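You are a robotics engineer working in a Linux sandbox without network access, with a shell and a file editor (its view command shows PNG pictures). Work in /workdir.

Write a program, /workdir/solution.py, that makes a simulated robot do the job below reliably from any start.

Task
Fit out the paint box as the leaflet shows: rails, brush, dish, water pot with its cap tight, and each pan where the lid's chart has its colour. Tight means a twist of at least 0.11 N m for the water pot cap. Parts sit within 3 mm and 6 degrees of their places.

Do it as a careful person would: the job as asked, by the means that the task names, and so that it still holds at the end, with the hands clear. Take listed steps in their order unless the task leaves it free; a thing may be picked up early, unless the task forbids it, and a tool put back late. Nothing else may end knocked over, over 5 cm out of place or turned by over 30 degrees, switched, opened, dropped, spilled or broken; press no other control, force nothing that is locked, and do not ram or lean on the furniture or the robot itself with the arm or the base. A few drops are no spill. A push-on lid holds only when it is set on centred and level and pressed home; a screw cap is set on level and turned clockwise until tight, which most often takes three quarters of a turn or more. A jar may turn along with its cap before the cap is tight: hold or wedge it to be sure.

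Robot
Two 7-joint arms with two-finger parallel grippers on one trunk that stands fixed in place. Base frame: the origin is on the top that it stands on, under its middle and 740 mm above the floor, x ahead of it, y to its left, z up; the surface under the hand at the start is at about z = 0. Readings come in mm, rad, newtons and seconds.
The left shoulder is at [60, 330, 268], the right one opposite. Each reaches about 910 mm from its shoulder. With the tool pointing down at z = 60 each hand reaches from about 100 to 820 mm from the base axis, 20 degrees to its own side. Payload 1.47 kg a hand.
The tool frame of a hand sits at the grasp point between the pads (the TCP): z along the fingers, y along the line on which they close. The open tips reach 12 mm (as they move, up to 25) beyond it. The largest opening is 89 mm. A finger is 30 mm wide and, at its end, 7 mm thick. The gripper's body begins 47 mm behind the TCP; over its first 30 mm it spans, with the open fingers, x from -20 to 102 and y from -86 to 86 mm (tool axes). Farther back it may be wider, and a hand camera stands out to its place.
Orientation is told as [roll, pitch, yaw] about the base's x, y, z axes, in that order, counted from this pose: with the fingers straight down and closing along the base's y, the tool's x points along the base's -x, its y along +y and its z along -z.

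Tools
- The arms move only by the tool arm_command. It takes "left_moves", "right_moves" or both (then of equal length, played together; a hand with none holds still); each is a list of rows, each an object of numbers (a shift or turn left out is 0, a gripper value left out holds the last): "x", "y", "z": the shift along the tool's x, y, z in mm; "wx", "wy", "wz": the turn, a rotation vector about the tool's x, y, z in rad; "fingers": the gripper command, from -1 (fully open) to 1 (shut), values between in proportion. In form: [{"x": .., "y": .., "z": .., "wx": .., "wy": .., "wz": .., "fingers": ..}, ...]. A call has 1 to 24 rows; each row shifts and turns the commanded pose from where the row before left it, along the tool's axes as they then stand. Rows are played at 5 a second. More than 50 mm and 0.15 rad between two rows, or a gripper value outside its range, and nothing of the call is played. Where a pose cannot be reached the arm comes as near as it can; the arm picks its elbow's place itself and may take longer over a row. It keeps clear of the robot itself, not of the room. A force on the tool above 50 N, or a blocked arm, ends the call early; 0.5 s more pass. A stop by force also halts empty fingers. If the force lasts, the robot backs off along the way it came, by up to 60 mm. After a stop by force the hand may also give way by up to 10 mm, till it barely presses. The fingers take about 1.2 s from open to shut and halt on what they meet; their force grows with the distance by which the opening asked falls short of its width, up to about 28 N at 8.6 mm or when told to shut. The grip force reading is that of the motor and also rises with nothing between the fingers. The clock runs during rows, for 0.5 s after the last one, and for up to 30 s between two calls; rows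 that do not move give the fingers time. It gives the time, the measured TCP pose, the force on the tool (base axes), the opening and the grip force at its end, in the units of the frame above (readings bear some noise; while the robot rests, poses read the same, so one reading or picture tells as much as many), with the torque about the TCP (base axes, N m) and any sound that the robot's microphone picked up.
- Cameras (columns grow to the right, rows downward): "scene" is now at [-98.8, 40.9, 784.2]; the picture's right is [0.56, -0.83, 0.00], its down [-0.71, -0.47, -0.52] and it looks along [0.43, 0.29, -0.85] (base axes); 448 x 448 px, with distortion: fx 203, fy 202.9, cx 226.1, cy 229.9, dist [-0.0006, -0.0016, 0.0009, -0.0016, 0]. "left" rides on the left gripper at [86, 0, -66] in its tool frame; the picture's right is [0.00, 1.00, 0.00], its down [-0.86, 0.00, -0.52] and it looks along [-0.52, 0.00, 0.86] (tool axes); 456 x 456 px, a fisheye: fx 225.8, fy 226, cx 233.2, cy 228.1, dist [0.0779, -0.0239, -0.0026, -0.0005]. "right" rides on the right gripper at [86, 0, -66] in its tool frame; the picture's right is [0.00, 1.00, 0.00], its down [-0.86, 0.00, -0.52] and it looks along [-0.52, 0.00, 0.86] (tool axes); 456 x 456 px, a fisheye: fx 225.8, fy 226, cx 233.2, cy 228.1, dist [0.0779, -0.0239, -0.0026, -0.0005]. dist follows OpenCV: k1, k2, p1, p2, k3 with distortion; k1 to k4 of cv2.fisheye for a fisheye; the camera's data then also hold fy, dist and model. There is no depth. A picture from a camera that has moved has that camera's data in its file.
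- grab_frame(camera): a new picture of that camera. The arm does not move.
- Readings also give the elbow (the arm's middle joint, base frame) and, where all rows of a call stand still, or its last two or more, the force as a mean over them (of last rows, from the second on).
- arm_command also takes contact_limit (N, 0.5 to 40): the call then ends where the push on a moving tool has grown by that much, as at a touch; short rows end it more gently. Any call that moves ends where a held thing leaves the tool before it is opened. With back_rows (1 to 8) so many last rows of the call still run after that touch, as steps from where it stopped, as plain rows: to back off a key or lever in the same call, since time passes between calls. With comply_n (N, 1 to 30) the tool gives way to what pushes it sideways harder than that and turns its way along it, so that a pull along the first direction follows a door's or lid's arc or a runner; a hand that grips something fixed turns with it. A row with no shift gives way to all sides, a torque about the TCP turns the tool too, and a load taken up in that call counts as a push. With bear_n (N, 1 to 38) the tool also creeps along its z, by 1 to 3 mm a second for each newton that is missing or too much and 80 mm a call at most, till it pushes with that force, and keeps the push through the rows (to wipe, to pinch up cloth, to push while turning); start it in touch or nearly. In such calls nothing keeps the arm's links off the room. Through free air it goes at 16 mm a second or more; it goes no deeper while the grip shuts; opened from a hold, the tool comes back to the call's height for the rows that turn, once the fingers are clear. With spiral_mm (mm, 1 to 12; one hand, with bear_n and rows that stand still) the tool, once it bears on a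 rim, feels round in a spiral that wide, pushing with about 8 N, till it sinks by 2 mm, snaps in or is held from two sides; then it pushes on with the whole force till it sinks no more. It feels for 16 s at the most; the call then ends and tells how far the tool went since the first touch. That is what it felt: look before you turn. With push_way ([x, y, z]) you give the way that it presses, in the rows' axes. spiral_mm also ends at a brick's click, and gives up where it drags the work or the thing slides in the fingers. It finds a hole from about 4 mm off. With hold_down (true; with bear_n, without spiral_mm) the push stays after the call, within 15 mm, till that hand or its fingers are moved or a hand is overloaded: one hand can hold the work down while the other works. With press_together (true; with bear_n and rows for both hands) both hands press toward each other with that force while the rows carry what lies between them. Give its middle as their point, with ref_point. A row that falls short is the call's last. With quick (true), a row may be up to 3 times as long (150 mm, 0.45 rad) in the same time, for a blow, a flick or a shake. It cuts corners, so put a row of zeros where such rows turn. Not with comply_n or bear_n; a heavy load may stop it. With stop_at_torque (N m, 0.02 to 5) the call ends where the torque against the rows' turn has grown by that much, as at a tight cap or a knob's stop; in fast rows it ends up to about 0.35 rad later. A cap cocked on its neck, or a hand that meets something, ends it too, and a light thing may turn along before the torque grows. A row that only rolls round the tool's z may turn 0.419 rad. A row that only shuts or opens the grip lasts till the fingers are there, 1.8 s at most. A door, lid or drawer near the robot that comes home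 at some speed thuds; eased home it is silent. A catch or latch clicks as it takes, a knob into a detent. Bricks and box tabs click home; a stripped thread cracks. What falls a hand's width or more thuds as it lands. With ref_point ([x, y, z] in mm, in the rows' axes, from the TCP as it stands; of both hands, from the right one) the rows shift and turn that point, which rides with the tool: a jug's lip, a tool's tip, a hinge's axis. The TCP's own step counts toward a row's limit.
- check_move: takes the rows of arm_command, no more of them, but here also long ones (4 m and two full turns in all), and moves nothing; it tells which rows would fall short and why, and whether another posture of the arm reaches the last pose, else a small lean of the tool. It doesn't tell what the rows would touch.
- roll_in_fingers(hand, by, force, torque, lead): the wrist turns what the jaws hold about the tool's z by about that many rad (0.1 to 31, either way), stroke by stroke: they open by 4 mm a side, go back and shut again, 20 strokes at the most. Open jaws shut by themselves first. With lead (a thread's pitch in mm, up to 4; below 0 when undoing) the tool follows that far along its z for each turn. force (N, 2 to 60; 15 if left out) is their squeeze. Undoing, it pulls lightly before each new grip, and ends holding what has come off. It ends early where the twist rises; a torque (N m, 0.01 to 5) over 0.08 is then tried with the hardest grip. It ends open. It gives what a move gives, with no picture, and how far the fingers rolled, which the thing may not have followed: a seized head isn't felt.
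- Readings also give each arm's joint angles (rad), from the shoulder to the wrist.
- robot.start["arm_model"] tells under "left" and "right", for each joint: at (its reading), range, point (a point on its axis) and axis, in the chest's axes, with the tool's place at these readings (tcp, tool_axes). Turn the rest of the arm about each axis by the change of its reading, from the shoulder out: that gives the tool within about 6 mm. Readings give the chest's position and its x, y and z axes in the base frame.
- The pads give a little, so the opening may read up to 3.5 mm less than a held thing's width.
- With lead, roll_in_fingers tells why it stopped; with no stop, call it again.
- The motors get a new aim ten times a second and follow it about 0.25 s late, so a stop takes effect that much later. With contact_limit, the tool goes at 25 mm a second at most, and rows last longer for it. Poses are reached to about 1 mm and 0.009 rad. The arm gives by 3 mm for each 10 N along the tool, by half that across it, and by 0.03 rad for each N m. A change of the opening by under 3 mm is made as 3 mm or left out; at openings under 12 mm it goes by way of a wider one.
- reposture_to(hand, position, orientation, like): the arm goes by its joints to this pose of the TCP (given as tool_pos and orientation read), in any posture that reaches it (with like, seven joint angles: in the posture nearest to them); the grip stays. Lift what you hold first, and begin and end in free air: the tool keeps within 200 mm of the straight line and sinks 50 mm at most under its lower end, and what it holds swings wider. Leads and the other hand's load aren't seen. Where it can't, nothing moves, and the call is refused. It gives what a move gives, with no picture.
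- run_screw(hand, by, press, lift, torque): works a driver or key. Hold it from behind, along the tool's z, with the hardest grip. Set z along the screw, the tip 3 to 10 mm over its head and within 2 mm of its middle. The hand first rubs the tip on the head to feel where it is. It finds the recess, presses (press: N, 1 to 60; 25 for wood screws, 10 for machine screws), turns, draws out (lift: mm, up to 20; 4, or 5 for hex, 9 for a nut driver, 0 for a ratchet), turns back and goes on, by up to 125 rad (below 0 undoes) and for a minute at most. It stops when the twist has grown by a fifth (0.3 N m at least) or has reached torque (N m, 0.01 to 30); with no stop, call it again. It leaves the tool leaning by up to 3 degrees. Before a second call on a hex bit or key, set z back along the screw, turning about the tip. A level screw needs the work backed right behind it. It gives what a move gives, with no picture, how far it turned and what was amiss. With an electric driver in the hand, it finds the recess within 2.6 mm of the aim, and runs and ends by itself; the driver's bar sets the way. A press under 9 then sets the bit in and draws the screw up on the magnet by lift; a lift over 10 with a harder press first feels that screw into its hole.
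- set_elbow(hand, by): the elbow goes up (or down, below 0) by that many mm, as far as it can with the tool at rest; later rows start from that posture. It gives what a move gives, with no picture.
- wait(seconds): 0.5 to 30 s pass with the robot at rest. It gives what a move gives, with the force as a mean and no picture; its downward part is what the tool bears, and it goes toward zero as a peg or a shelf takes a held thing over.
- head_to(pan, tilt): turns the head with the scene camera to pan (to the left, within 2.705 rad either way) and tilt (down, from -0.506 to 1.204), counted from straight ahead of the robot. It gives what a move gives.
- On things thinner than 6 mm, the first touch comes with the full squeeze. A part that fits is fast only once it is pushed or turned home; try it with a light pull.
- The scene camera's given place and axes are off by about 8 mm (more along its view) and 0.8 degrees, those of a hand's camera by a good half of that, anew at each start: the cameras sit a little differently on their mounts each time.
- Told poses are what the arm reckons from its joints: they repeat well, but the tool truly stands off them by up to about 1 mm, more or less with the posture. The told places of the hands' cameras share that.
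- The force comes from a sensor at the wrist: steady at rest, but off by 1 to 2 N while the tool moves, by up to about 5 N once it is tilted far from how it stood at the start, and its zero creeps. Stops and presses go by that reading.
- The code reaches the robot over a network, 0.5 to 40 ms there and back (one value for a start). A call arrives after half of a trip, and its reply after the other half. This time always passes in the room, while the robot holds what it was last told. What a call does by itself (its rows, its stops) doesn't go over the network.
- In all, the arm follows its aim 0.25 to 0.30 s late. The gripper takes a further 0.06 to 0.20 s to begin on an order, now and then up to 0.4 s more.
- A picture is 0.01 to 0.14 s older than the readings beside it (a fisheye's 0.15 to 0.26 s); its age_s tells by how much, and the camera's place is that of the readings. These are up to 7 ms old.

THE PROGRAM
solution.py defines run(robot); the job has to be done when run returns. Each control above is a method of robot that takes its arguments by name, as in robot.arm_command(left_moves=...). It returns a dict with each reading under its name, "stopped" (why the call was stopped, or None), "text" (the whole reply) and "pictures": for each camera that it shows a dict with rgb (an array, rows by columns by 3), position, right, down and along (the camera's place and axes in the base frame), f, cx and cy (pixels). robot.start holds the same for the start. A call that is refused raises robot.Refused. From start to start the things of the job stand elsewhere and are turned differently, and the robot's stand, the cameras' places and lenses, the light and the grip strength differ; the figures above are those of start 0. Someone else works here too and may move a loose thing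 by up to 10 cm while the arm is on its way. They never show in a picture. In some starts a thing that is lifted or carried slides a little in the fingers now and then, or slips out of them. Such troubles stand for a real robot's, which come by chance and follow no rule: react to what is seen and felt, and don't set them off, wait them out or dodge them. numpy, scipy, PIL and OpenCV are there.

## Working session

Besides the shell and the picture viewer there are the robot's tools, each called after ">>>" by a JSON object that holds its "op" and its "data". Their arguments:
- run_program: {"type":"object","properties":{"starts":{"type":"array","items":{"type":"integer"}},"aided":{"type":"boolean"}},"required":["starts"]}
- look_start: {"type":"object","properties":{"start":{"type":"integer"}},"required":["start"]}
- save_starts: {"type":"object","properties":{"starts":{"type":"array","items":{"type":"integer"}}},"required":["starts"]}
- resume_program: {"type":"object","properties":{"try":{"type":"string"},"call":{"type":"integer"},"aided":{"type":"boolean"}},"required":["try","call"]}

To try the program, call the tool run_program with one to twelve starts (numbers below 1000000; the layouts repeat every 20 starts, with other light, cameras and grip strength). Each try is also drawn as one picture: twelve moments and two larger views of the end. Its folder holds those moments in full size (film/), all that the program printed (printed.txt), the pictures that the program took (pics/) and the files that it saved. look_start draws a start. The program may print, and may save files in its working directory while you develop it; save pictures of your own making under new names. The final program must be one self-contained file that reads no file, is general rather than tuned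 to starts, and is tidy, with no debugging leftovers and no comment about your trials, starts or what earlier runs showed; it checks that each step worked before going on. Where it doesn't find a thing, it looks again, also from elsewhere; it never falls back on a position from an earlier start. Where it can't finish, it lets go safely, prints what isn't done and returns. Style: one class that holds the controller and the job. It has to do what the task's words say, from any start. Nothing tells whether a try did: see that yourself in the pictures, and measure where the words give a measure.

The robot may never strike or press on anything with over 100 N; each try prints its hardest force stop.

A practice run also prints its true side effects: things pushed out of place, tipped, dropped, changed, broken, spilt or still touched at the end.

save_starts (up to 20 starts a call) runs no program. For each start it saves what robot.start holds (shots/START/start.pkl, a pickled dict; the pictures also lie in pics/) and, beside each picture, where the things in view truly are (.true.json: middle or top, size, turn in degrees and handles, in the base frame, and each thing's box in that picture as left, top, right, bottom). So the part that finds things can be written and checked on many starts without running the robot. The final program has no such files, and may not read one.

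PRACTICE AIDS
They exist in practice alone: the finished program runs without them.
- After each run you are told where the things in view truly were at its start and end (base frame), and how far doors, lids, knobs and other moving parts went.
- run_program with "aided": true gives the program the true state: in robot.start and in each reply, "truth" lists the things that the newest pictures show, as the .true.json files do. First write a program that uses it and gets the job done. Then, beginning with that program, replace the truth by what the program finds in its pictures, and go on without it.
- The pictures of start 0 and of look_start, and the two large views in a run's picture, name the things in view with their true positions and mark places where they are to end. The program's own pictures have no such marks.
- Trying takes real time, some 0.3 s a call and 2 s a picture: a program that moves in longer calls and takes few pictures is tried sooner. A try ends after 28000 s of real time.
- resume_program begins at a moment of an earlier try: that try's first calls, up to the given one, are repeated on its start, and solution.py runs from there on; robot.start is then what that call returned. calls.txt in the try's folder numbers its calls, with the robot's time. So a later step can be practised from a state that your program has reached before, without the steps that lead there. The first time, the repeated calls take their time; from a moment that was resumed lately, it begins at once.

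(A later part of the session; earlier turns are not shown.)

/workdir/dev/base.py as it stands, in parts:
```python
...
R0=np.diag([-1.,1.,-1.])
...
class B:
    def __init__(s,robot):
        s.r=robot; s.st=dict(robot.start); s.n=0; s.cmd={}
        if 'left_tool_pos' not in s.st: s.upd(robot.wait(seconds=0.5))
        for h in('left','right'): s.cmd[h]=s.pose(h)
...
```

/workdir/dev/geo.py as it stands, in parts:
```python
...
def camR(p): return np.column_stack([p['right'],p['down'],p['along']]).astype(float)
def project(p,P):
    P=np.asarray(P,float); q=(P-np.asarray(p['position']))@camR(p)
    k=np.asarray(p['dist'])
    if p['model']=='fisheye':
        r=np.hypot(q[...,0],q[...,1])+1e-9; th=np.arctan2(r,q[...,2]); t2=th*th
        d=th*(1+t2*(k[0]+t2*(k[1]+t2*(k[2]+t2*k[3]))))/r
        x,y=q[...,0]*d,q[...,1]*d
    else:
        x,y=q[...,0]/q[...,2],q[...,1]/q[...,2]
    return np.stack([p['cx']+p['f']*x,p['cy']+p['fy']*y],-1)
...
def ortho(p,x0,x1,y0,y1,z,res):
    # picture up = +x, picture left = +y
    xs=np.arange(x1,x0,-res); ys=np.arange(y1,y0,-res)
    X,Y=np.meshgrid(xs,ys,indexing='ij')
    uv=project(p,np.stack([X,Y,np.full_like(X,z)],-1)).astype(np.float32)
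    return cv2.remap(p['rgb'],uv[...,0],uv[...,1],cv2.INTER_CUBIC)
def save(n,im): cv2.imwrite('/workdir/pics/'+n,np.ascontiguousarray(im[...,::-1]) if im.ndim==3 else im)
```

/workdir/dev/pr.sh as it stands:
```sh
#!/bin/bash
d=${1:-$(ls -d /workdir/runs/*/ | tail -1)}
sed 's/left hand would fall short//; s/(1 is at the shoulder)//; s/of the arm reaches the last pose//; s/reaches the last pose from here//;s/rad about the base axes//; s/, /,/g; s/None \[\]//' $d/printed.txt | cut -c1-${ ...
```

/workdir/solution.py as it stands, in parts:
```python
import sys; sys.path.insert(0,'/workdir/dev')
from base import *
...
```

>>> {"op": "run_program", "data": {"starts": [0], "aided": true}}

```text
start 0: the program ran to its end; ended at 69 s after 88 calls; force stops 0; side effects: none; picture: runs/005_start0/film.png
truly, at the start (base frame, mm): pan rail middle [328.0, 630.0, 16.0], turned -90.0 degrees; pan rail middle [328.0, 150.0, 16.0], turned -90.0 degrees; yellow paint pan middle [255.0, 590.0, 15.0], turned -90.0 degrees; orange paint pan middle [190.0, 100.0, 15.0], turned -90.0 degrees; red paint pan middle [190.0, 620.0, 15.0], turned -90.0 degrees; pink paint pan middle [255.0, 130.0, 15.0], turned -90.0 degrees; purple paint pan middle [190.0, 220.0, 15.0], turned -90.0 degrees; blue paint pan middle [255.0, 650.0, 15.0], turned -90.0 degrees; teal paint pan middle [190.0, 160.0, 15.0], turned -90.0 degrees; green paint pan middle [190.0, 560.0, 15.0], turned -90.0 degrees; brown paint pan middle [255.0, 190.0, 15.0], turned -90.0 degrees; black paint pan middle [190.0, 680.0, 15.0], turned -90.0 degrees; red travel brush middle [400.0, 630.0, 23.0], turned -90.0 degrees; square mixing dish middle [405.0, 75.0, 17.0], turned -90.0 degrees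; square water pot middle [405.0, 200.0, 24.0], turned -90.0 degrees; water pot cap middle [405.0, 140.0, 14.0], turned -90.0 degrees
truly, at the end (base frame, mm): pan rail middle [328.0, 630.0, 16.0], turned -90.0 degrees; pan rail middle [328.0, 150.0, 16.0], turned -90.0 degrees; orange paint pan middle [190.0, 100.0, 15.0], turned -90.0 degrees; pink paint pan middle [255.0, 130.0, 15.0], turned -90.0 degrees; purple paint pan middle [190.0, 220.0, 15.0], turned -90.0 degrees; teal paint pan middle [190.0, 160.0, 15.0], turned -90.0 degrees; green paint pan middle [190.0, 560.0, 15.0], turned -90.0 degrees; brown paint pan middle [255.0, 190.0, 15.0], turned -90.0 degrees; red travel brush middle [400.0, 630.0, 23.0], turned -90.0 degrees; square mixing dish middle [405.0, 75.0, 17.0], turned -90.0 degrees; square water pot middle [405.0, 200.0, 24.0], turned -90.0 degrees; water pot cap middle [405.0, 140.0, 14.0], turned -90.0 degrees; paint box middle [228.0, 390.0, 22.0], turned -90.0 degrees; paint kit board middle [300.0, 390.0, 11.0], turned -90.0 degrees; paint box lid middle [367.0, 390.0, 21.0], turned to 180.0 degrees (shut 0.0, open 180.0); yellow t-shirt middle [387.0, -160.0, 22.0], its own corners (two of the hem, then the upper outer ends) [[337.0, -184.0, 3.0], [391.0, -154.0, 2.0], [419.0, -222.0, 1.0], [343.0, -45.0, 1.0]], the middle of its top edge [432.0, -125.0, 2.0], 22% lying open
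truly, parts that move: paint box lid turns from 0 (shut) to 180 (open) degrees: 180 at the start, 180 to 180 on the way, 180 at the end

panF1 -180 every row is in reach
pot 0 every row is in reach
pot 90 every row is in reach
pot -90 every row is in reach
pot -180 every row is in reach
dish 0 left hand would fall short: row 3, 4 (row 3: the arm would meet the robot's body; short by 47.0 mm and 0.0 rad; no clear posture reaches the last pose from here; it does with the tool turned by [0.0, 0.524, 0.0] rad about the base axes)
dish 90 left hand would fall short: row 3, 4 (row 3: the arm would meet the robot's body; short by 4.0 mm and 0.0 rad; no clear posture reaches the last pose from here; it does with the tool turned by [-0.192, 0.192, 0.0] rad about the base axes)
dish -90 left hand would fall short: row 3, 4 (row 3: the arm would meet the robot's body; short by 4.0 mm and 0.0 rad; no clear posture reaches the last pose from here; it does with the tool turned by [0.0, 0.262, 0.0] rad about the base axes)
dish -180 every row is in reach
purple 0 every row is in reach
purple 90 every row is in reach
purple -90 every row is in reach
purple -180 every row is in reach
[255, 590, 70] -> 48.4 [254.8, 590.0, 70.0] [-0.002, -0.001, -1.569] F [0.1, 0.0, 0.1] T [0.02, 0.0, 0.01] op 37.2 0.1 q [1.107, -0.976, -1.613, 2.346, 2.0, -1.141, -1.368] None []
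[328, 630, 70] -> 50.8 [327.8, 629.5, 69.4] [-0.002, -0.001, -1.571] F [-0.3, -0.2, -0.2] T [0.05, -0.05, 0.01] op 37.2 0.1 q [1.388, -1.077, -1.73, 2.009, 1.974, -1.239, -1.424] None []
[400, 630, 70] -> 53.4 [400.7, 629.8, 70.2] [-0.002, 0.0, -1.569] F [-0.1, 0.0, 0.1] T [0.01, -0.01, 0.0] op 37.2 0.0 q [1.642, -1.154, -1.78, 1.745, 1.958, -1.312, -1.419] None []
[405, 200, 90] -> 57.4 [402.4, 200.1, 89.4] [-0.003, 0.002, -1.574] F [-0.1, 0.3, 0.3] T [-0.03, -0.01, 0.02] op 37.2 0.1 q [2.524, -0.82, -1.763, 2.126, 2.187, -1.075, -0.305] None []
[405, 130, 75] -> 60.0 [405.0, 130.0, 74.8] [0.002, 0.0, -1.571] F [0.1, -0.1, 0.1] T [0.03, 0.01, 0.01] op 37.2 0.1 q [2.8, -0.873, -1.869, 1.997, 2.162, -1.08, -0.178] None []
[405, 75, 70] -> 62.4 [405.5, 74.9, 69.9] [0.002, 0.0, -1.572] F [0.1, 0.2, 0.2] T [-0.02, 0.01, 0.01] op 37.2 0.1 q [2.998, -0.937, -1.927, 1.85, 2.147, -1.124, -0.119] None []
[190, 100, 70] -> 65.6 [190.1, 100.1, 71.0] [-0.005, 0.002, -1.571] F [0.1, 0.1, 0.2] T [0.0, 0.01, 0.0] op 37.2 0.0 q [2.929, -0.49, -1.611, 2.506, 2.402, -0.764, 0.326] None []
[190, 220, 70] -> 68.3 [189.4, 220.3, 69.4] [0.004, -0.002, -1.571] F [0.2, -0.2, 0.2] T [0.04, 0.02, 0.0] op 37.2 0.1 q [2.155, -0.646, -1.08, 2.875, 2.306, -0.801, 0.258] None []
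```

```bash
cd /workdir; dev/pr.sh
```

```text
[400,-250,320] -> 2.1 [400.0,-250.4,319.8] [0.0,0.0,-0.002] F [0.0,0.2,0.0] T [-0.03,0.01,-0.01] op 88.8 0.0 q [0.401,-0.447,-0.136,2.203,-0.059,1.381,-2.85] 
[330,450,330] -> 5.3 [329.9,451.3,330.0] [-0.002,0.0,-1.044] F [-0.1,0.0,0.1] T [0.0,-0.01,0.01] op 88.8 0.0 q [-0.99,-0.693,0.391,2.295,0.246,1.506,1.4] 
 -> 11.9 [330.3,400.3,270.2] [-0.001,0.0,-1.571] F [-0.1,-0.2,0.2] T [0.04,-0.01,0.0] op 88.8 0.1 q [1.082,-0.396,-1.026,2.105,2.789,-1.272,-1.368] 
[300,400,200] -> 12.9 [299.6,399.2,199.7] [-0.001,0.0,-1.571] F [0.1,0.0,0.3] T [0.02,0.02,0.0] op 88.8 0.0 q [0.995,-0.45,-0.979,2.361,2.721,-1.086,-1.299] 
[300,400,200] -> 16.1 [300.3,400.1,200.0] [0.004,0.0,-2.616] F [-0.1,-0.1,0.3] T [0.02,-0.01,0.0] op 88.8 0.1 q [1.272,-0.728,-1.063,2.402,2.478,-1.229,-2.021] 
[330,400,200] -> 21.6 [329.7,399.5,200.0] [0.01,-0.002,0.002] F [0.3,0.1,0.4] T [-0.01,0.03,0.01] op 88.8 0.1 q [0.689,-0.159,-0.841,2.239,2.99,-1.012,-0.063] 
[330,400,200] -> 25.6 [329.7,400.3,199.6] [-0.002,0.003,1.571] F [0.0,0.0,0.2] T [0.01,0.01,0.0] op 88.8 0.0 q [0.445,-0.124,-0.648,2.234,3.058,-1.007,1.417] 
[330,400,130] -> 29.6 [329.4,400.0,129.7] [-0.004,0.004,0.005] F [-0.1,-0.2,0.2] T [0.04,-0.03,0.01] op 88.8 0.0 q [1.436,-0.161,-1.587,2.339,2.923,-0.815,0.007] 
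[350,420,110] -> 33.6 [351.3,419.4,111.1] [0.007,0.0,-1.579] F [0.1,-0.4,0.0] T [0.07,0.0,0.01] op 88.8 0.0 q [1.606,-0.744,-1.511,2.363,2.246,-1.047,-0.911] 
[230,420,110] -> 35.9 [229.2,419.9,110.2] [-0.003,0.004,-1.569] F [-0.2,-0.1,0.0] T [0.03,-0.02,0.01] op 88.8 0.0 q [1.045,-0.822,-1.077,2.766,2.297,-1.045,-0.908] 
[230,340,110] -> 37.9 [229.6,340.2,110.1] [0.0,0.003,-1.571] F [-0.3,-0.2,0.2] T [0.03,-0.04,0.0] op 88.8 0.0 q [1.234,-0.667,-0.904,2.801,2.477,-0.915,-0.674] 
[230,420,75] -> 39.9 [230.3,420.2,75.9] [0.002,-0.005,-1.571] F [0.0,0.0,-0.2] T [0.01,0.0,0.01] op 88.8 0.0 q [1.093,-0.74,-1.201,2.805,2.22,-0.902,-0.883] 
[240,320,75] -> 42.1 [239.5,319.5,74.5] [0.003,0.005,-1.571] F [-0.2,0.1,0.2] T [0.0,-0.04,0.0] op 88.8 0.1 q [1.431,-0.51,-1.054,2.805,2.445,-0.733,-0.578] 
[260,400,110] -> 44.4 [260.4,400.4,110.3] [0.0,0.0,-1.574] F [0.2,-0.4,0.3] T [0.07,0.03,-0.01] op 37.2 0.1 q [1.223,-0.742,-1.15,2.688,2.316,-0.998,-0.846] 
 -> 45.9 [260.3,400.4,110.3] [0.0,0.0,-1.574] F [0.0,-0.1,0.2] T [0.03,-0.01,0.0] op 37.2 0.0 q [1.223,-0.744,-1.15,2.69,2.318,-0.998,-0.846] None ['left_mean force: [0.0,-0.14,0.26]','right_mean force: [0.3,0.33,0.08]']
railF 0 every row is in reach
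railF 90 every row is in reach
railF -90 every row is in reach
railF -180 every row is in reach
panF5 0 : row 3,4 (row 3: the arm would meet the robot's body; short by 31.0 mm and 0.0 rad; no clear posture ; it does with the tool turned by [-0.524,0.0,0.0] )
panF5 90 : row 4 (row 4: the arm would meet the robot's body; short by 9.0 mm and 0.0 rad; no clear posture ; it does with the tool turned by [-0.262,0.0,0.0] )
panF5 -90 : row 4 (row 4: the arm would meet the robot's body; short by 9.0 mm and 0.0 rad; no clear posture ; it does with the tool turned by [0.0,0.262,0.0] )
panF5 -180 every row is in reach
panF4 0 : row 3,4 (row 3: the arm would meet the robot's body; short by 12.0 mm and 0.0 rad; no clear posture ; it does with the tool turned by [-0.262,0.0,0.0] )
panF4 90 every row is in reach
panF4 -90 every row is in reach
panF4 -180 every row is in reach
panF1 0 every row is in reach
panF1 90 every row is in reach
panF1 -90 every row is in reach
panF1 -180 every row is in reach
pot 0 every row is in reach
pot 90 every row is in reach
pot -90 every row is in reach
pot -180 every row is in reach
dish 0 : row 3,4 (row 3: the arm would meet the robot's body; short by 47.0 mm and 0.0 rad; no clear posture ; it does with the tool turned by [0.0,0.524,0.0] )
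dish 90 : row 3,4 (row 3: the arm would meet the robot's body; short by 4.0 mm and 0.0 rad; no clear posture ; it does with the tool turned by [-0.192,0.192,0.0] )
dish -90 : row 3,4 (row 3: the arm would meet the robot's body; short by 4.0 mm and 0.0 rad; no clear posture ; it does with the tool turned by [0.0,0.262,0.0] )
dish -180 every row is in reach
purple 0 every row is in reach
purple 90 every row is in reach
purple -90 every row is in reach
purple -180 every row is in reach
[255,590,70] -> 48.4 [254.8,590.0,70.0] [-0.002,-0.001,-1.569] F [0.1,0.0,0.1] T [0.02,0.0,0.01] op 37.2 0.1 q [1.107,-0.976,-1.613,2.346,2.0,-1.141,-1.368] 
[328,630,70] -> 50.8 [327.8,629.5,69.4] [-0.002,-0.001,-1.571] F [-0.3,-0.2,-0.2] T [0.05,-0.05,0.01] op 37.2 0.1 q [1.388,-1.077,-1.73,2.009,1.974,-1.239,-1.424] 
[400,630,70] -> 53.4 [400.7,629.8,70.2] [-0.002,0.0,-1.569] F [-0.1,0.0,0.1] T [0.01,-0.01,0.0] op 37.2 0.0 q [1.642,-1.154,-1.78,1.745,1.958,-1.312,-1.419] 
[405,200,90] -> 57.4 [402.4,200.1,89.4] [-0.003,0.002,-1.574] F [-0.1,0.3,0.3] T [-0.03,-0.01,0.02] op 37.2 0.1 q [2.524,-0.82,-1.763,2.126,2.187,-1.075,-0.305] 
[405,130,75] -> 60.0 [405.0,130.0,74.8] [0.002,0.0,-1.571] F [0.1,-0.1,0.1] T [0.03,0.01,0.01] op 37.2 0.1 q [2.8,-0.873,-1.869,1.997,2.162,-1.08,-0.178] 
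[405,75,70] -> 62.4 [405.5,74.9,69.9] [0.002,0.0,-1.572] F [0.1,0.2,0.2] T [-0.02,0.01,0.01] op 37.2 0.1 q [2.998,-0.937,-1.927,1.85,2.147,-1.124,-0.119] 
[190,100,70] -> 65.6 [190.1,100.1,71.0] [-0.005,0.002,-1.571] F [0.1,0.1,0.2] T [0.0,0.01,0.0] op 37.2 0.0 q [2.929,-0.49,-1.611,2.506,2.402,-0.764,0.326] 
[190,220,70] -> 68.3 [189.4,220.3,69.4] [0.004,-0.002,-1.571] F [0.2,-0.2,0.2] T [0.04,0.02,0.0] op 37.2 0.1 q [2.155,-0.646,-1.08,2.875,2.306,-0.801,0.258] 
```

```bash
cd /workdir; cat >> dev/geo.py <<'E'
def load(run,n):
    import glob
    return pickle.load(open(glob.glob(f'/workdir/runs/{run:03d}_*')[0]+f'/{n}.pkl','rb'))
def sheet(ims,cols,name='v.png'):
    h=max(i.shape[0] for i in ims); w=max(i.shape[1] for i in ims)
    ims=[np.pad(i,((0,h-i.shape[0]),(0,w-i.shape[1]),(0,0))) for i in ims]
    while len(ims)%cols: ims.append(np.zeros_like(ims[0]))
    save(name,np.vstack([np.hstack(ims[i:i+cols]) for i in range(0,len(ims),cols)]))
def zoom(im,k): return cv2.resize(im,None,fx=k,fy=k,interpolation=cv2.INTER_CUBIC)
def gam(im,g=0.6): return (255*(im/255.)**g).astype(np.uint8)
E
python3 -c "
import sys; sys.path.insert(0,'dev')
from geo import *
for t in load(5,'purple')['truth']:
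    if 'box' in t['name'] or 'board' in t['name']: print(t)
sheet([zoom(gam(load(5,n)['rgb'][40:330,60:400],0.75),1.9) for n in ['c9','c10','c7','rail','brush','pot']],3)
"
```

```text
{'name': 'paint box', 'centre': [228.0, 390.0, 22.0], 'size': [222.0, 136.0, 25.0], 'yaw': -90.0, 'tilt': 0, 'foot_top_z': [9.0, 34.0]}
{'name': 'paint kit board', 'centre': [300.0, 390.0, 11.0], 'size': [800.0, 300.0, 22.0], 'yaw': -90.0, 'tilt': 0, 'foot_top_z': [0.0, 22.0]}
{'name': 'paint box lid', 'centre': [367.0, 390.0, 21.0], 'handles': [[435.0, 390.0, 30.0]], 'moves': 'turns', 'axis': [0.0, 1.0, 0.0], 'pivot': [298.0, 390.0, 33.0], 'now': 180.0, 'shut_open': [0.0, 180.0]}
```

View /workdir/pics/v.png

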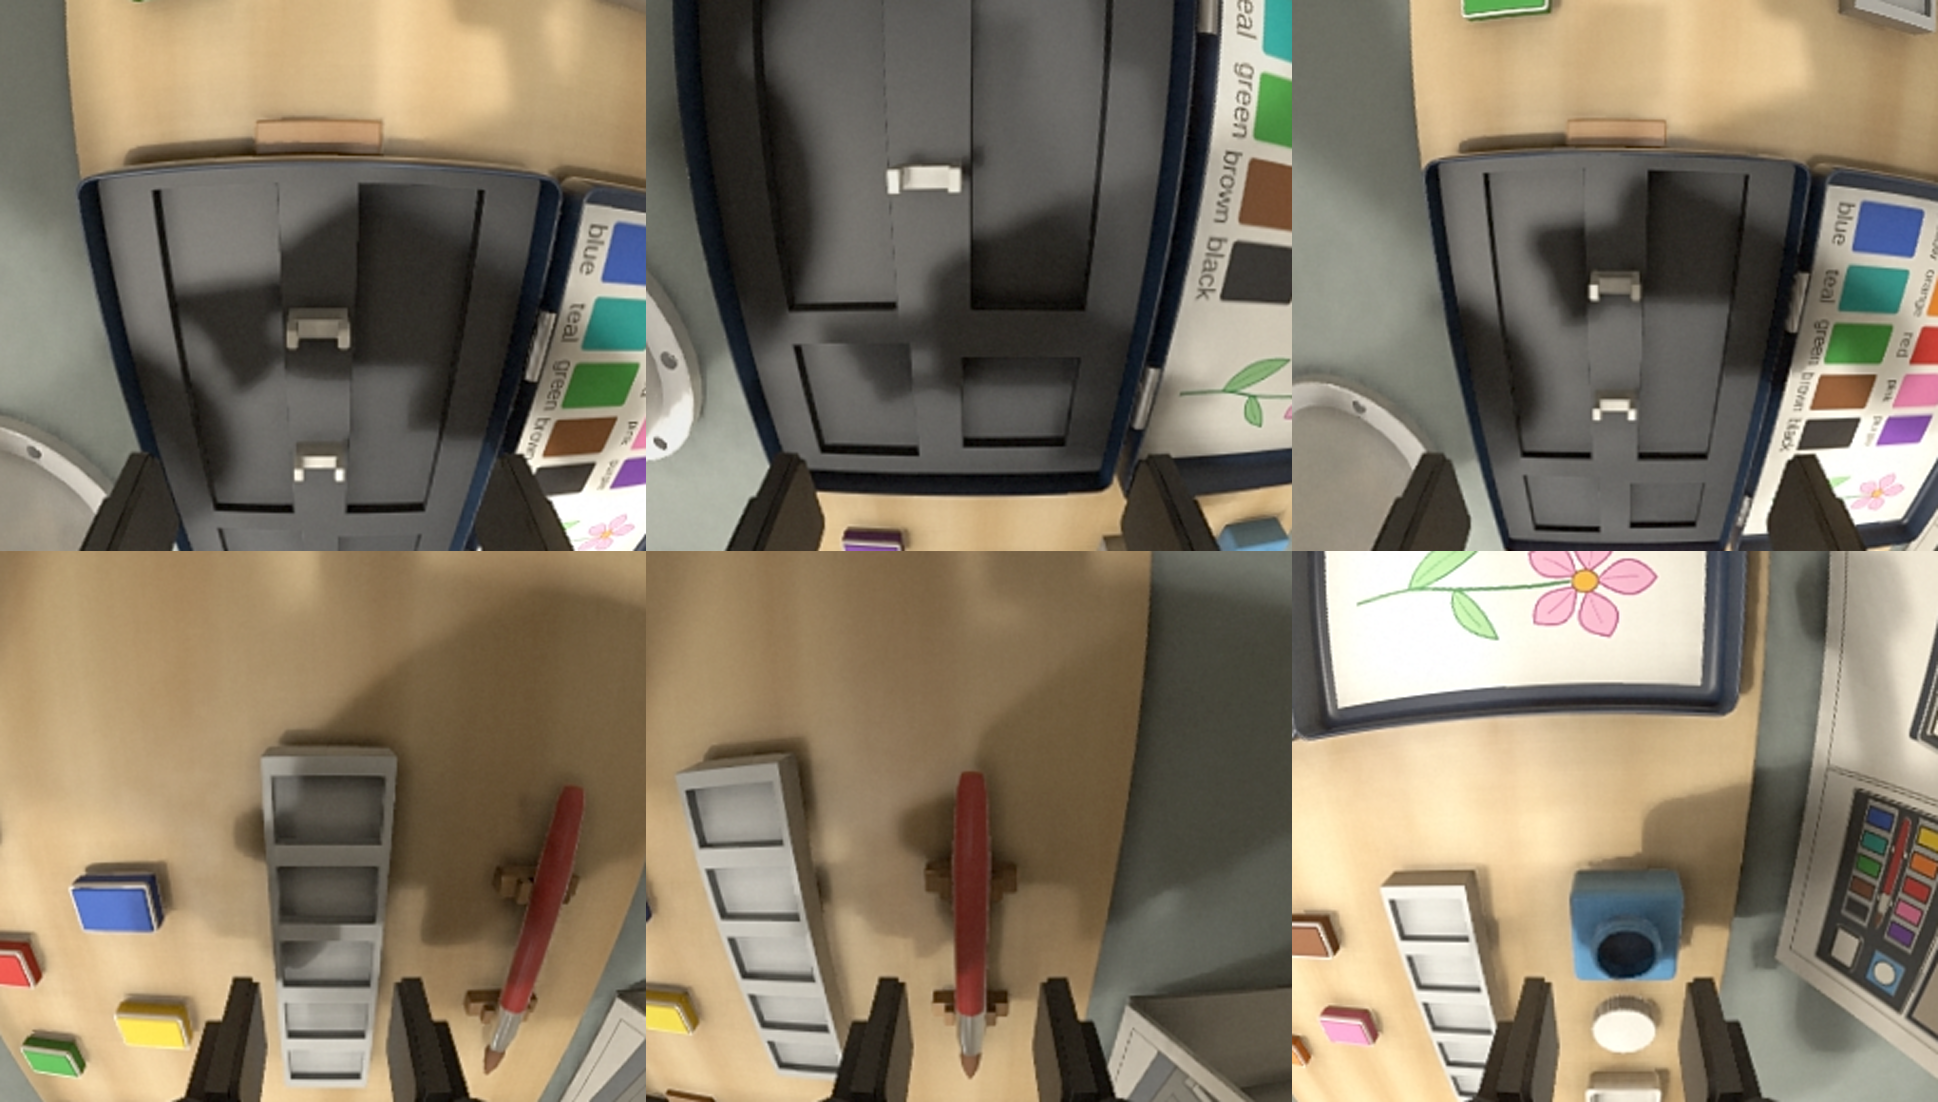

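```bash
cd /workdir; cat > dev/cal0.py <<'E'
import sys; sys.path.insert(0,'/workdir/dev')
from geo import *
from base import R0
from scipy.optimize import least_squares
from scipy.ndimage import map_coordinates, gaussian_filter1d
np.set_printoptions(precision=3,suppress=True,linewidth=200)
def corr(p,m):
    q=dict(p); R=camR(p); q['position']=p['position']+R@m[:3]; R=R@Rot.from_rotvec(m[3:6]).as_matrix()
    q['right'],q['down'],q['along']=R.T
    if len(m)>6: q['f']=p['f']*(1+m[6]); q['fy']=p['fy']*(1+m[6]); q['cx']=p['cx']+m[7]; q['cy']=p['cy']+m[8]; q['dist']=p['dist']+np.array([m[9],0,0,0])
    return q
def rect(cx,cy,z,a,b,n=5,fr=.7):
    t=np.linspace(-fr,fr,n); P=[];N=[]
    for s in(-1,1):
        P+=[[cx+s*a/2,cy+u*b/2,z] for u in t]; N+=[[0,1,0]]*n
        P+=[[cx+u*a/2,cy+s*b/2,z] for u in t]; N+=[[1,0,0]]*n
    return np.array(P),np.array(N,float)
def edges(p,P,T,w,lin=False):
    uv=project(p,P); t=project(p,P+T*.5)-uv; t/=np.linalg.norm(t,axis=1,keepdims=True); n=np.c_[-t[:,1],t[:,0]]
    s=np.arange(-w-2,w+2.01,.25); g=uv[:,None]+s[None,:,None]*n[:,None]
    im=p['rgb'].astype(np.float32)
    if lin: im=255*(im/255)**2.2
    prof=np.stack([map_coordinates(im[...,c],[g[...,1],g[...,0]],order=1,mode='nearest') for c in range(3)],-1)
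    d=np.linalg.norm(gaussian_filter1d(prof,3,axis=1,order=1),axis=-1)*4
    i=d[:,8:-8].argmax(1)+8; r=np.arange(len(i)); a,b,c=d[r,i-1],d[r,i],d[r,i+1]
    ok=(b>=a)&(b>=c)&(b>4)&(np.hypot(*(uv-228).T)<235)&(uv.min(1)>4)&(uv.max(1)<451)&(uv[:,1]<262)
    off=s[i]+.25*.5*(a-c)/(a-2*b+c-1e-9)
    return uv+off[:,None]*n,n,ok
def chart(c):
    x,y,z,yaw,pitch,gap,a,b=c
    L=[rect((r-.5)*gap,(k-2)*pitch,0,a,b) for r in range(2) for k in range(5)]
    R=Rot.from_euler('z',yaw).as_matrix()
    return np.vstack([l[0] for l in L])@R.T+[x,y,z],np.vstack([l[1] for l in L])@R.T
def calib(pics,nm,lin=False):
    m=np.zeros(nm); c=np.array([363,425,11,0,27,50,32,22.])
    for w in (3.5,3,2,1.5,1.5):
        P,T=chart(c); obs=[edges(corr(p,m),P,T,w,lin) for p in pics]
        def f(v,split=False):
            P,_=chart(v[nm:]); r=[(((project(corr(p,v[:nm]),P)-e)*n).sum(1))[ok] for p,(e,n,ok) in zip(pics,obs)]
            return r if split else np.concatenate(r)
        r=least_squares(f,np.r_[m,c],loss='soft_l1',f_scale=.3,x_scale='jac'); m,c=r.x[:nm],r.x[nm:]
    print(m[:3],m[3:6]*1000,m[6:],c,np.median(np.abs(r.fun))*1.48,[(len(x),round(float(np.median(np.abs(x))*1.48),2)) for x in f(r.x,True)])
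    return m,c
if __name__=='__main__':
    pics=[load(5,f'c{i}') for i in range(11)]
    for p in pics:
        R=Rot.from_euler('xyz',p['st']['left_orientation']).as_matrix()@R0
        print(R.T@(p['position']-p['st']['left_tool_pos']),R.T@p['along'],R.T@p['right'])
    calib(pics,6); calib(pics,10); calib(pics,6,True); calib(pics,10,True)
E
python3 dev/cal0.py
```

```text
[ 86.2     0.317 -65.6  ] [-0.518 -0.     0.856] [0.001 1.    0.001]
[ 86.      0.117 -65.9  ] [-0.518 -0.     0.856] [0.001 1.    0.001]
[ 86.529   0.25  -65.8  ] [-0.517  0.001  0.856] [ 0.002  1.    -0.   ]
[ 86.269  -0.309 -65.678] [-0.517 -0.     0.856] [0.    1.    0.001]
[ 86.664  -0.16  -65.754] [-0.517  0.     0.856] [0.002 1.    0.001]
[ 86.569  -0.223 -65.754] [-0.518 -0.002  0.855] [-0.     1.     0.002]
[ 86.4    0.21 -65.7 ] [-0.518  0.001  0.856] [ 0.  1. -0.]
[ 86.13    0.096 -65.53 ] [-0.518  0.001  0.855] [ 0.001  1.    -0.   ]
[ 86.069  -0.049 -65.772] [-0.518  0.002  0.856] [ 0.001  1.    -0.002]
[ 86.1    0.18 -65.7 ] [-0.518  0.001  0.856] [ 0.     1.    -0.001]
[ 86.3     0.281 -66.199] [-0.517  0.002  0.856] [ 0.001  1.    -0.001]
[ 1.805 -2.697  6.683] [19.536 -4.339 19.83 ] [] [364.485 422.248   8.965  -0.028  26.843  49.189  32.326  21.708] 0.4957361094572178 [(195, 0.68), (196, 0.69), (200, 0.51), (197, 0.23), (195, 0.46), (100, 0.45), (101, 0.37), (123, 0.78), (57, 1.05), (63, 0.34), (44, 0.78)]
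[ -0.213 -25.818  51.371] [ 39.54  -30.129  -4.238] [-0.032 -8.339 -3.635  0.024] [364.952 423.653 -39.744  -0.005  27.363  50.028  32.928  22.149] 0.4716612353949791 [(195, 0.61), (187, 0.67), (200, 0.52), (199, 0.28), (192, 0.38), (107, 0.49), (117, 0.39), (105, 0.62), (67, 1.2), (61, 0.8), (39, 0.63)]
[ 1.471 -5.589 11.584] [19.994 -2.236 15.909] [] [364.453 422.454   3.011  -0.024  26.902  49.22   32.727  22.29 ] 0.5095206741187774 [(195, 0.62), (189, 0.54), (200, 0.45), (195, 0.25), (198, 0.51), (107, 0.55), (105, 0.4), (128, 0.73), (61, 1.01), (64, 0.61), (37, 0.68)]
[ -0.574 -27.583  52.099] [ 36.838 -35.009  -6.868] [-0.024 -9.896 -3.145  0.023] [364.915 423.782 -43.155  -0.002  27.346  50.045  33.332  22.724] 0.49055906843030617 [(195, 0.65), (185, 0.68), (198, 0.49), (198, 0.26), (188, 0.4), (115, 0.59), (123, 0.59), (108, 0.77), (80, 1.28), (68, 1.13), (44, 0.76)]
```

```bash
cd /workdir; cat > /tmp/a.py <<'E'
import sys; sys.path.insert(0,'/workdir/dev')
from cal0 import *
pics=[load(5,f'c{i}') for i in range(9)]
ims=[]
for p in pics:
    im=ortho(p,290,445,270,510,11,0.4).copy()
    P,_=chart([363,425,11,0,27,50,32,22.])
    for x,y,z in P: cv2.circle(im,(int((510-y)/.4),int((445-x)/.4)),1,(255,0,255),-1)
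    ims.append(im)
sheet(ims,3)
E
python3 /tmp/a.py
```

```text
(no output)
```

View /workdir/pics/v.png

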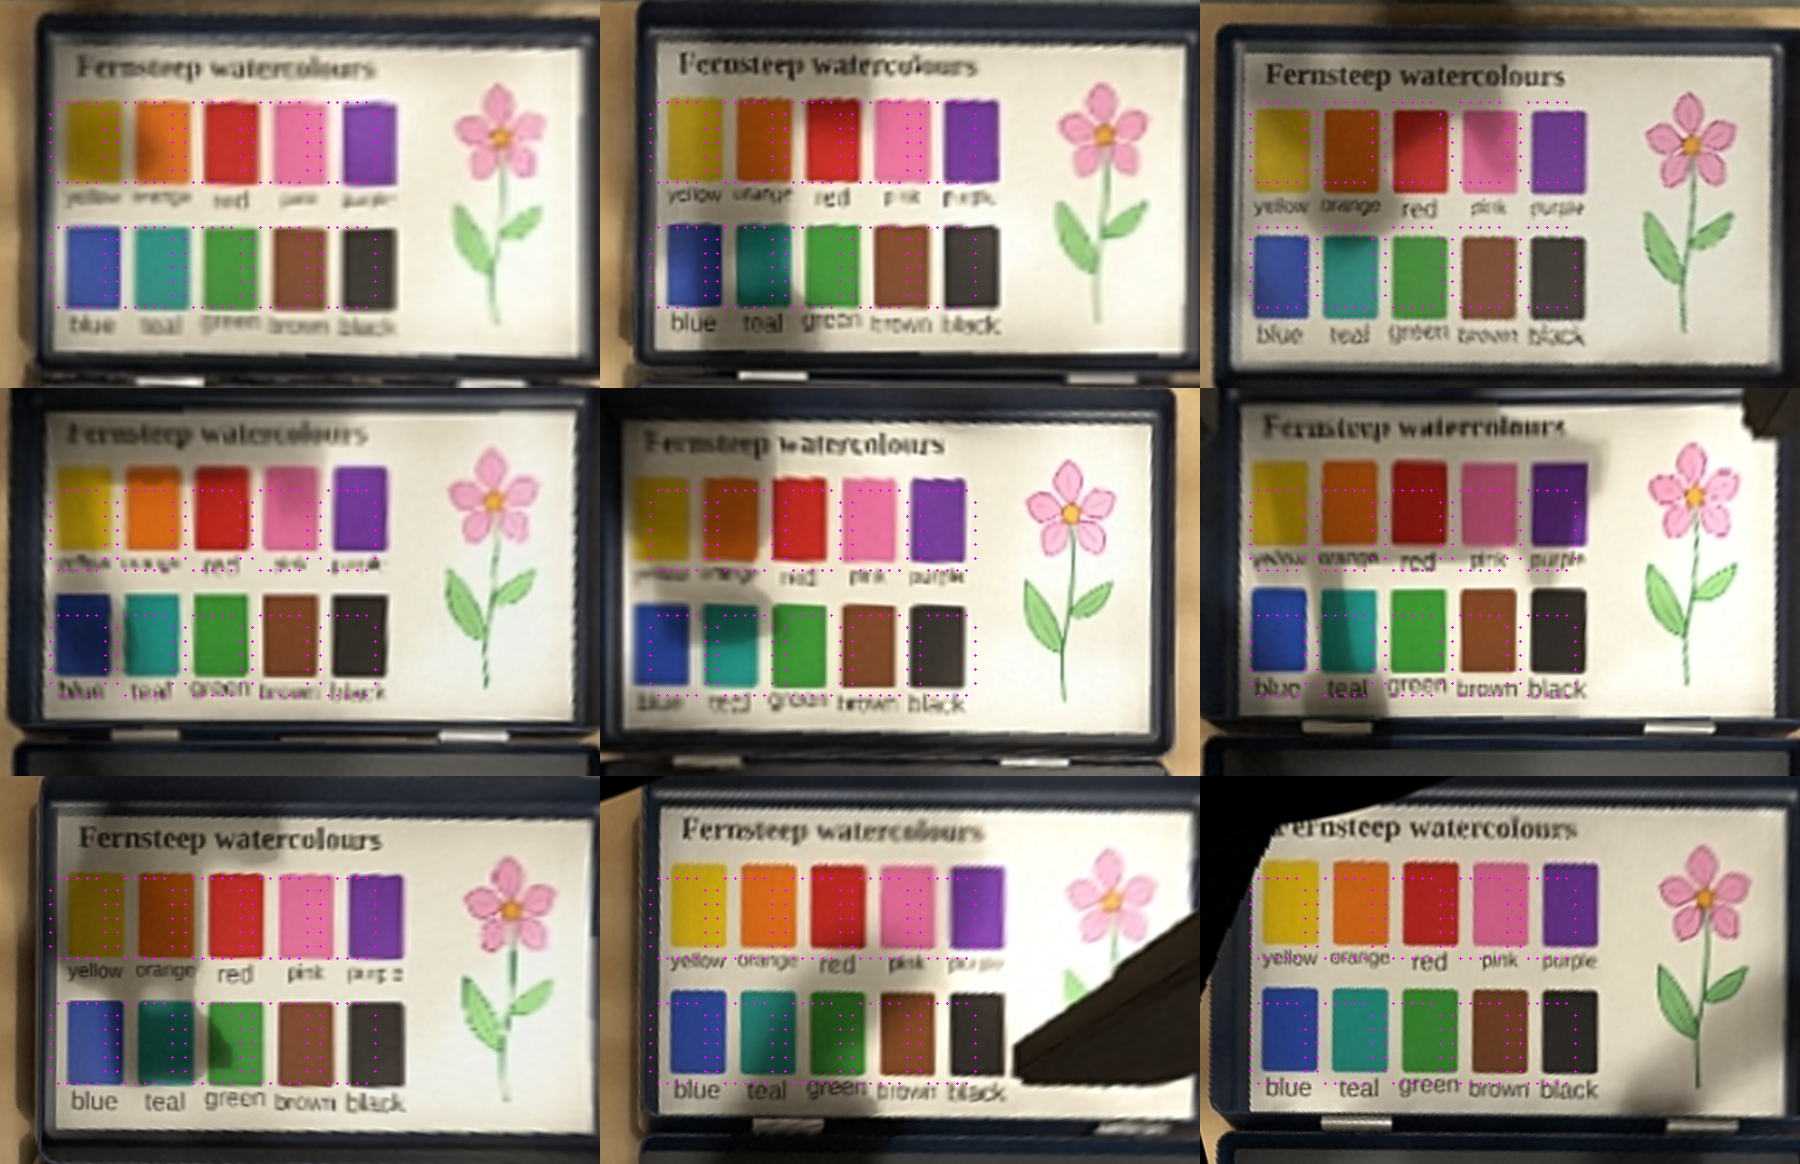

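```bash
cd /workdir; cat > dev/cal1.py <<'E'
import sys; sys.path.insert(0,'/workdir/dev')
from cal0 import *
def coarse(p):
    im=ortho(p,290,445,320,520,11,0.5).min(2).astype(np.float32)
    im=np.log(im+20)
    t=np.ones((180,276),np.float32)
    for r in range(2):
        for k in range(5):
            cy=90+(r-.5)*100; cx=138+(k-2)*54.6
            t[int(cy-33):int(cy+33),int(cx-22):int(cx+22)]=0
    s=cv2.matchTemplate(im,t,cv2.TM_CCOEFF_NORMED); _,v,_,(j,i)=cv2.minMaxLoc(s)
    return 445-(i+90)*.5,520-(j+138)*.5
def observe(p,lin):
    c=np.array([*coarse(p),11,0,27.3,50,33,22.])
    for w in (2,1.5,1.2):
        P,T=chart(c); e,n,ok=edges(p,P,T,w,lin)
        c=least_squares(lambda v:((project(p,chart(np.r_[v[:2],11,v[2:]])[0])-e)*n).sum(1)[ok],np.delete(c,2),loss='soft_l1',f_scale=.3).x; c=np.insert(c,2,11)
    return e,n,ok
def calib(pics,nm,lin=False,zc=11.):
    m=np.zeros(nm); c=np.array([363,425,11,0,27,50,32,22.])
    obs=[observe(p,lin) for p in pics]
    for it in range(2):
        def f(v,split=False):
            P,_=chart(v[nm:]); r=[(((project(corr(p,v[:nm]),P)-e)*n).sum(1))[ok] for p,(e,n,ok) in zip(pics,obs)]
            return r if split else np.concatenate(r+[[0 if zc is None else (v[nm+2]-zc)*10]])
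        r=least_squares(f,np.r_[m,c],loss='soft_l1',f_scale=.3,x_scale='jac'); m,c=r.x[:nm],r.x[nm:]
        res=f(r.x,True)
        P,T=chart(c); obs=[edges(corr(p,m),P,T,1.5,lin) for p in pics]
    print(m[:3],m[3:6]*1000,m[6:],c,round(np.median(np.abs(r.fun))*1.48,3),[round(float(np.median(np.abs(x))*1.48),2) for x in res])
    out=[]
    for p,(e,n,ok) in zip(pics,obs):
        r=least_squares(lambda v:((project(corr(p,m),chart(c+np.r_[v,0,0,0,0])[0])-e)*n).sum(1)[ok],np.zeros(4),loss='soft_l1',f_scale=.3); out.append([*r.x*[1,1,1,1000],np.median(np.abs(r.fun))*1.48])
    print(np.round(np.array(out).T,2))
    return m,c
def fromtool(p):
    q=dict(p); R=Rot.from_euler('xyz',p['st']['left_orientation']).as_matrix()@R0
    q['position']=p['st']['left_tool_pos']+R@[86.3,0,-65.8]; q['right']=R@[0,1,0]; q['along']=R@[-.5174,0,.85574]; q['down']=np.cross(q['along'],q['right']); return q
if __name__=='__main__':
    pics=[load(5,f'c{i}') for i in range(9)]
    m,c=calib(pics,6); np.save('/tmp/m0.npy',m); calib(pics,10); calib(pics,6,True); calib([fromtool(p) for p in pics],6)
E
python3 dev/cal1.py
```

```text
[-0.937 -7.032  3.607] [-0.191 11.721 -3.144] [] [364.18  423.416  11.      0.001  26.96   49.167  32.366  21.442] 0.209 [0.14, 0.21, 0.16, 0.27, 0.25, 0.23, 0.28, 0.16, 0.19]
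[[ 0.15 -0.24 -0.17 -0.38 -0.02  0.33  0.2  -0.29 -0.16]
 [ 0.06 -0.13  0.09 -0.19  0.34 -0.03  0.1  -0.01  0.16]
 [ 0.56  0.14 -0.09  0.25 -1.12  0.12 -0.04  0.16  0.36]
 [ 0.03  0.77  0.91  0.05  0.84 -1.13 -0.11 -0.67 -0.02]
 [ 0.11  0.16  0.07  0.18  0.19  0.18  0.17  0.09  0.07]]
[-0.99  -7.544  4.576] [ 2.316  1.733 -4.955] [-0.008 -2.344 -1.174  0.004] [364.314 423.515  10.999   0.002  27.021  49.319  32.467  21.495] 0.18 [0.18, 0.2, 0.14, 0.31, 0.17, 0.25, 0.17, 0.15, 0.14]
[[ 0.12 -0.16 -0.1  -0.68 -0.1   0.15  0.1   0.05  0.29]
 [ 0.2  -0.11  0.09 -0.23  0.04 -0.02  0.04 -0.16  0.07]
 [ 0.93  0.14 -0.11  0.84 -0.27  0.34 -0.05 -0.17 -0.31]
 [-0.7   0.53 -0.14  0.43  0.85 -0.18  0.21  0.14 -0.35]
 [ 0.12  0.16  0.1   0.18  0.18  0.18  0.13  0.1   0.11]]
[-0.896 -7.08   3.62 ] [-0.331 11.536 -3.051] [] [364.18  423.402  11.      0.001  26.962  49.157  32.691  21.898] 0.217 [0.21, 0.24, 0.18, 0.28, 0.26, 0.24, 0.25, 0.16, 0.21]
[[ 0.16 -0.27 -0.17 -0.43 -0.01  0.29  0.19 -0.21 -0.09]
 [ 0.14 -0.14  0.09 -0.23  0.3  -0.02  0.07 -0.05  0.17]
 [ 0.82  0.19 -0.14  0.43 -1.03  0.11 -0.08  0.07  0.27]
 [-0.51  0.66  0.79  0.52  0.31 -1.27  0.29 -0.11  0.03]
 [ 0.16  0.2   0.09  0.21  0.22  0.21  0.16  0.11  0.12]]
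[-0.516 -7.493  3.298] [-1.023  9.41  -1.515] [] [363.993 423.698  10.999  -0.003  26.964  49.178  32.376  21.452] 0.219 [0.16, 0.17, 0.17, 0.28, 0.27, 0.38, 0.18, 0.24, 0.17]
[[ 0.14 -0.03 -0.27 -0.47  0.2   0.24  0.11 -0.27  0.07]
 [ 0.09  0.07 -0.02 -0.22  0.09  0.18  0.13 -0.15  0.15]
 [ 0.77  0.04 -0.1   0.46 -0.84  0.19  0.1   0.21 -0.13]
 [ 0.15  0.87 -0.01  1.1   0.08 -0.23  0.85 -0.53  0.72]
 [ 0.12  0.17  0.07  0.18  0.18  0.19  0.17  0.09  0.07]]
```

```bash
cd /workdir; cat > /tmp/a.py <<'E'
import sys; sys.path.insert(0,'/workdir/dev')
from cal1 import *
m=np.load('/tmp/m0.npy')
def grid(p,x0,x1,y0,y1,z,res,g=.6):
    im=gam(ortho(corr(p,m),x0,x1,y0,y1,z,res),g).copy()
    for x in range(x0,x1,10): cv2.line(im,(0,int((x1-x)/res)),(8,int((x1-x)/res)),(255,255,0)); cv2.putText(im,str(x),(10,int((x1-x)/res)+4),0,.35,(255,0,0))
    for y in range(y0,y1,10): cv2.line(im,(int((y1-y)/res),0),(int((y1-y)/res),8),(255,255,0)); cv2.putText(im,str(y),(int((y1-y)/res)-10,20),0,.35,(255,0,0))
    return im
sheet([grid(load(5,n),150,310,270,510,18,.25) for n in ['c8','c10','c5','c9']],2)
sheet([zoom(load(5,n)['rgb'][v:v+100,u:u+100],6) for n,u,v in [('yellow',183,165),('orange',183,165),('purple',183,165),('cap',183,90),('cap',183,160),('dish',183,160)]],3,'w.png')
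E
python3 /tmp/a.py
```

```text
(no output)
```

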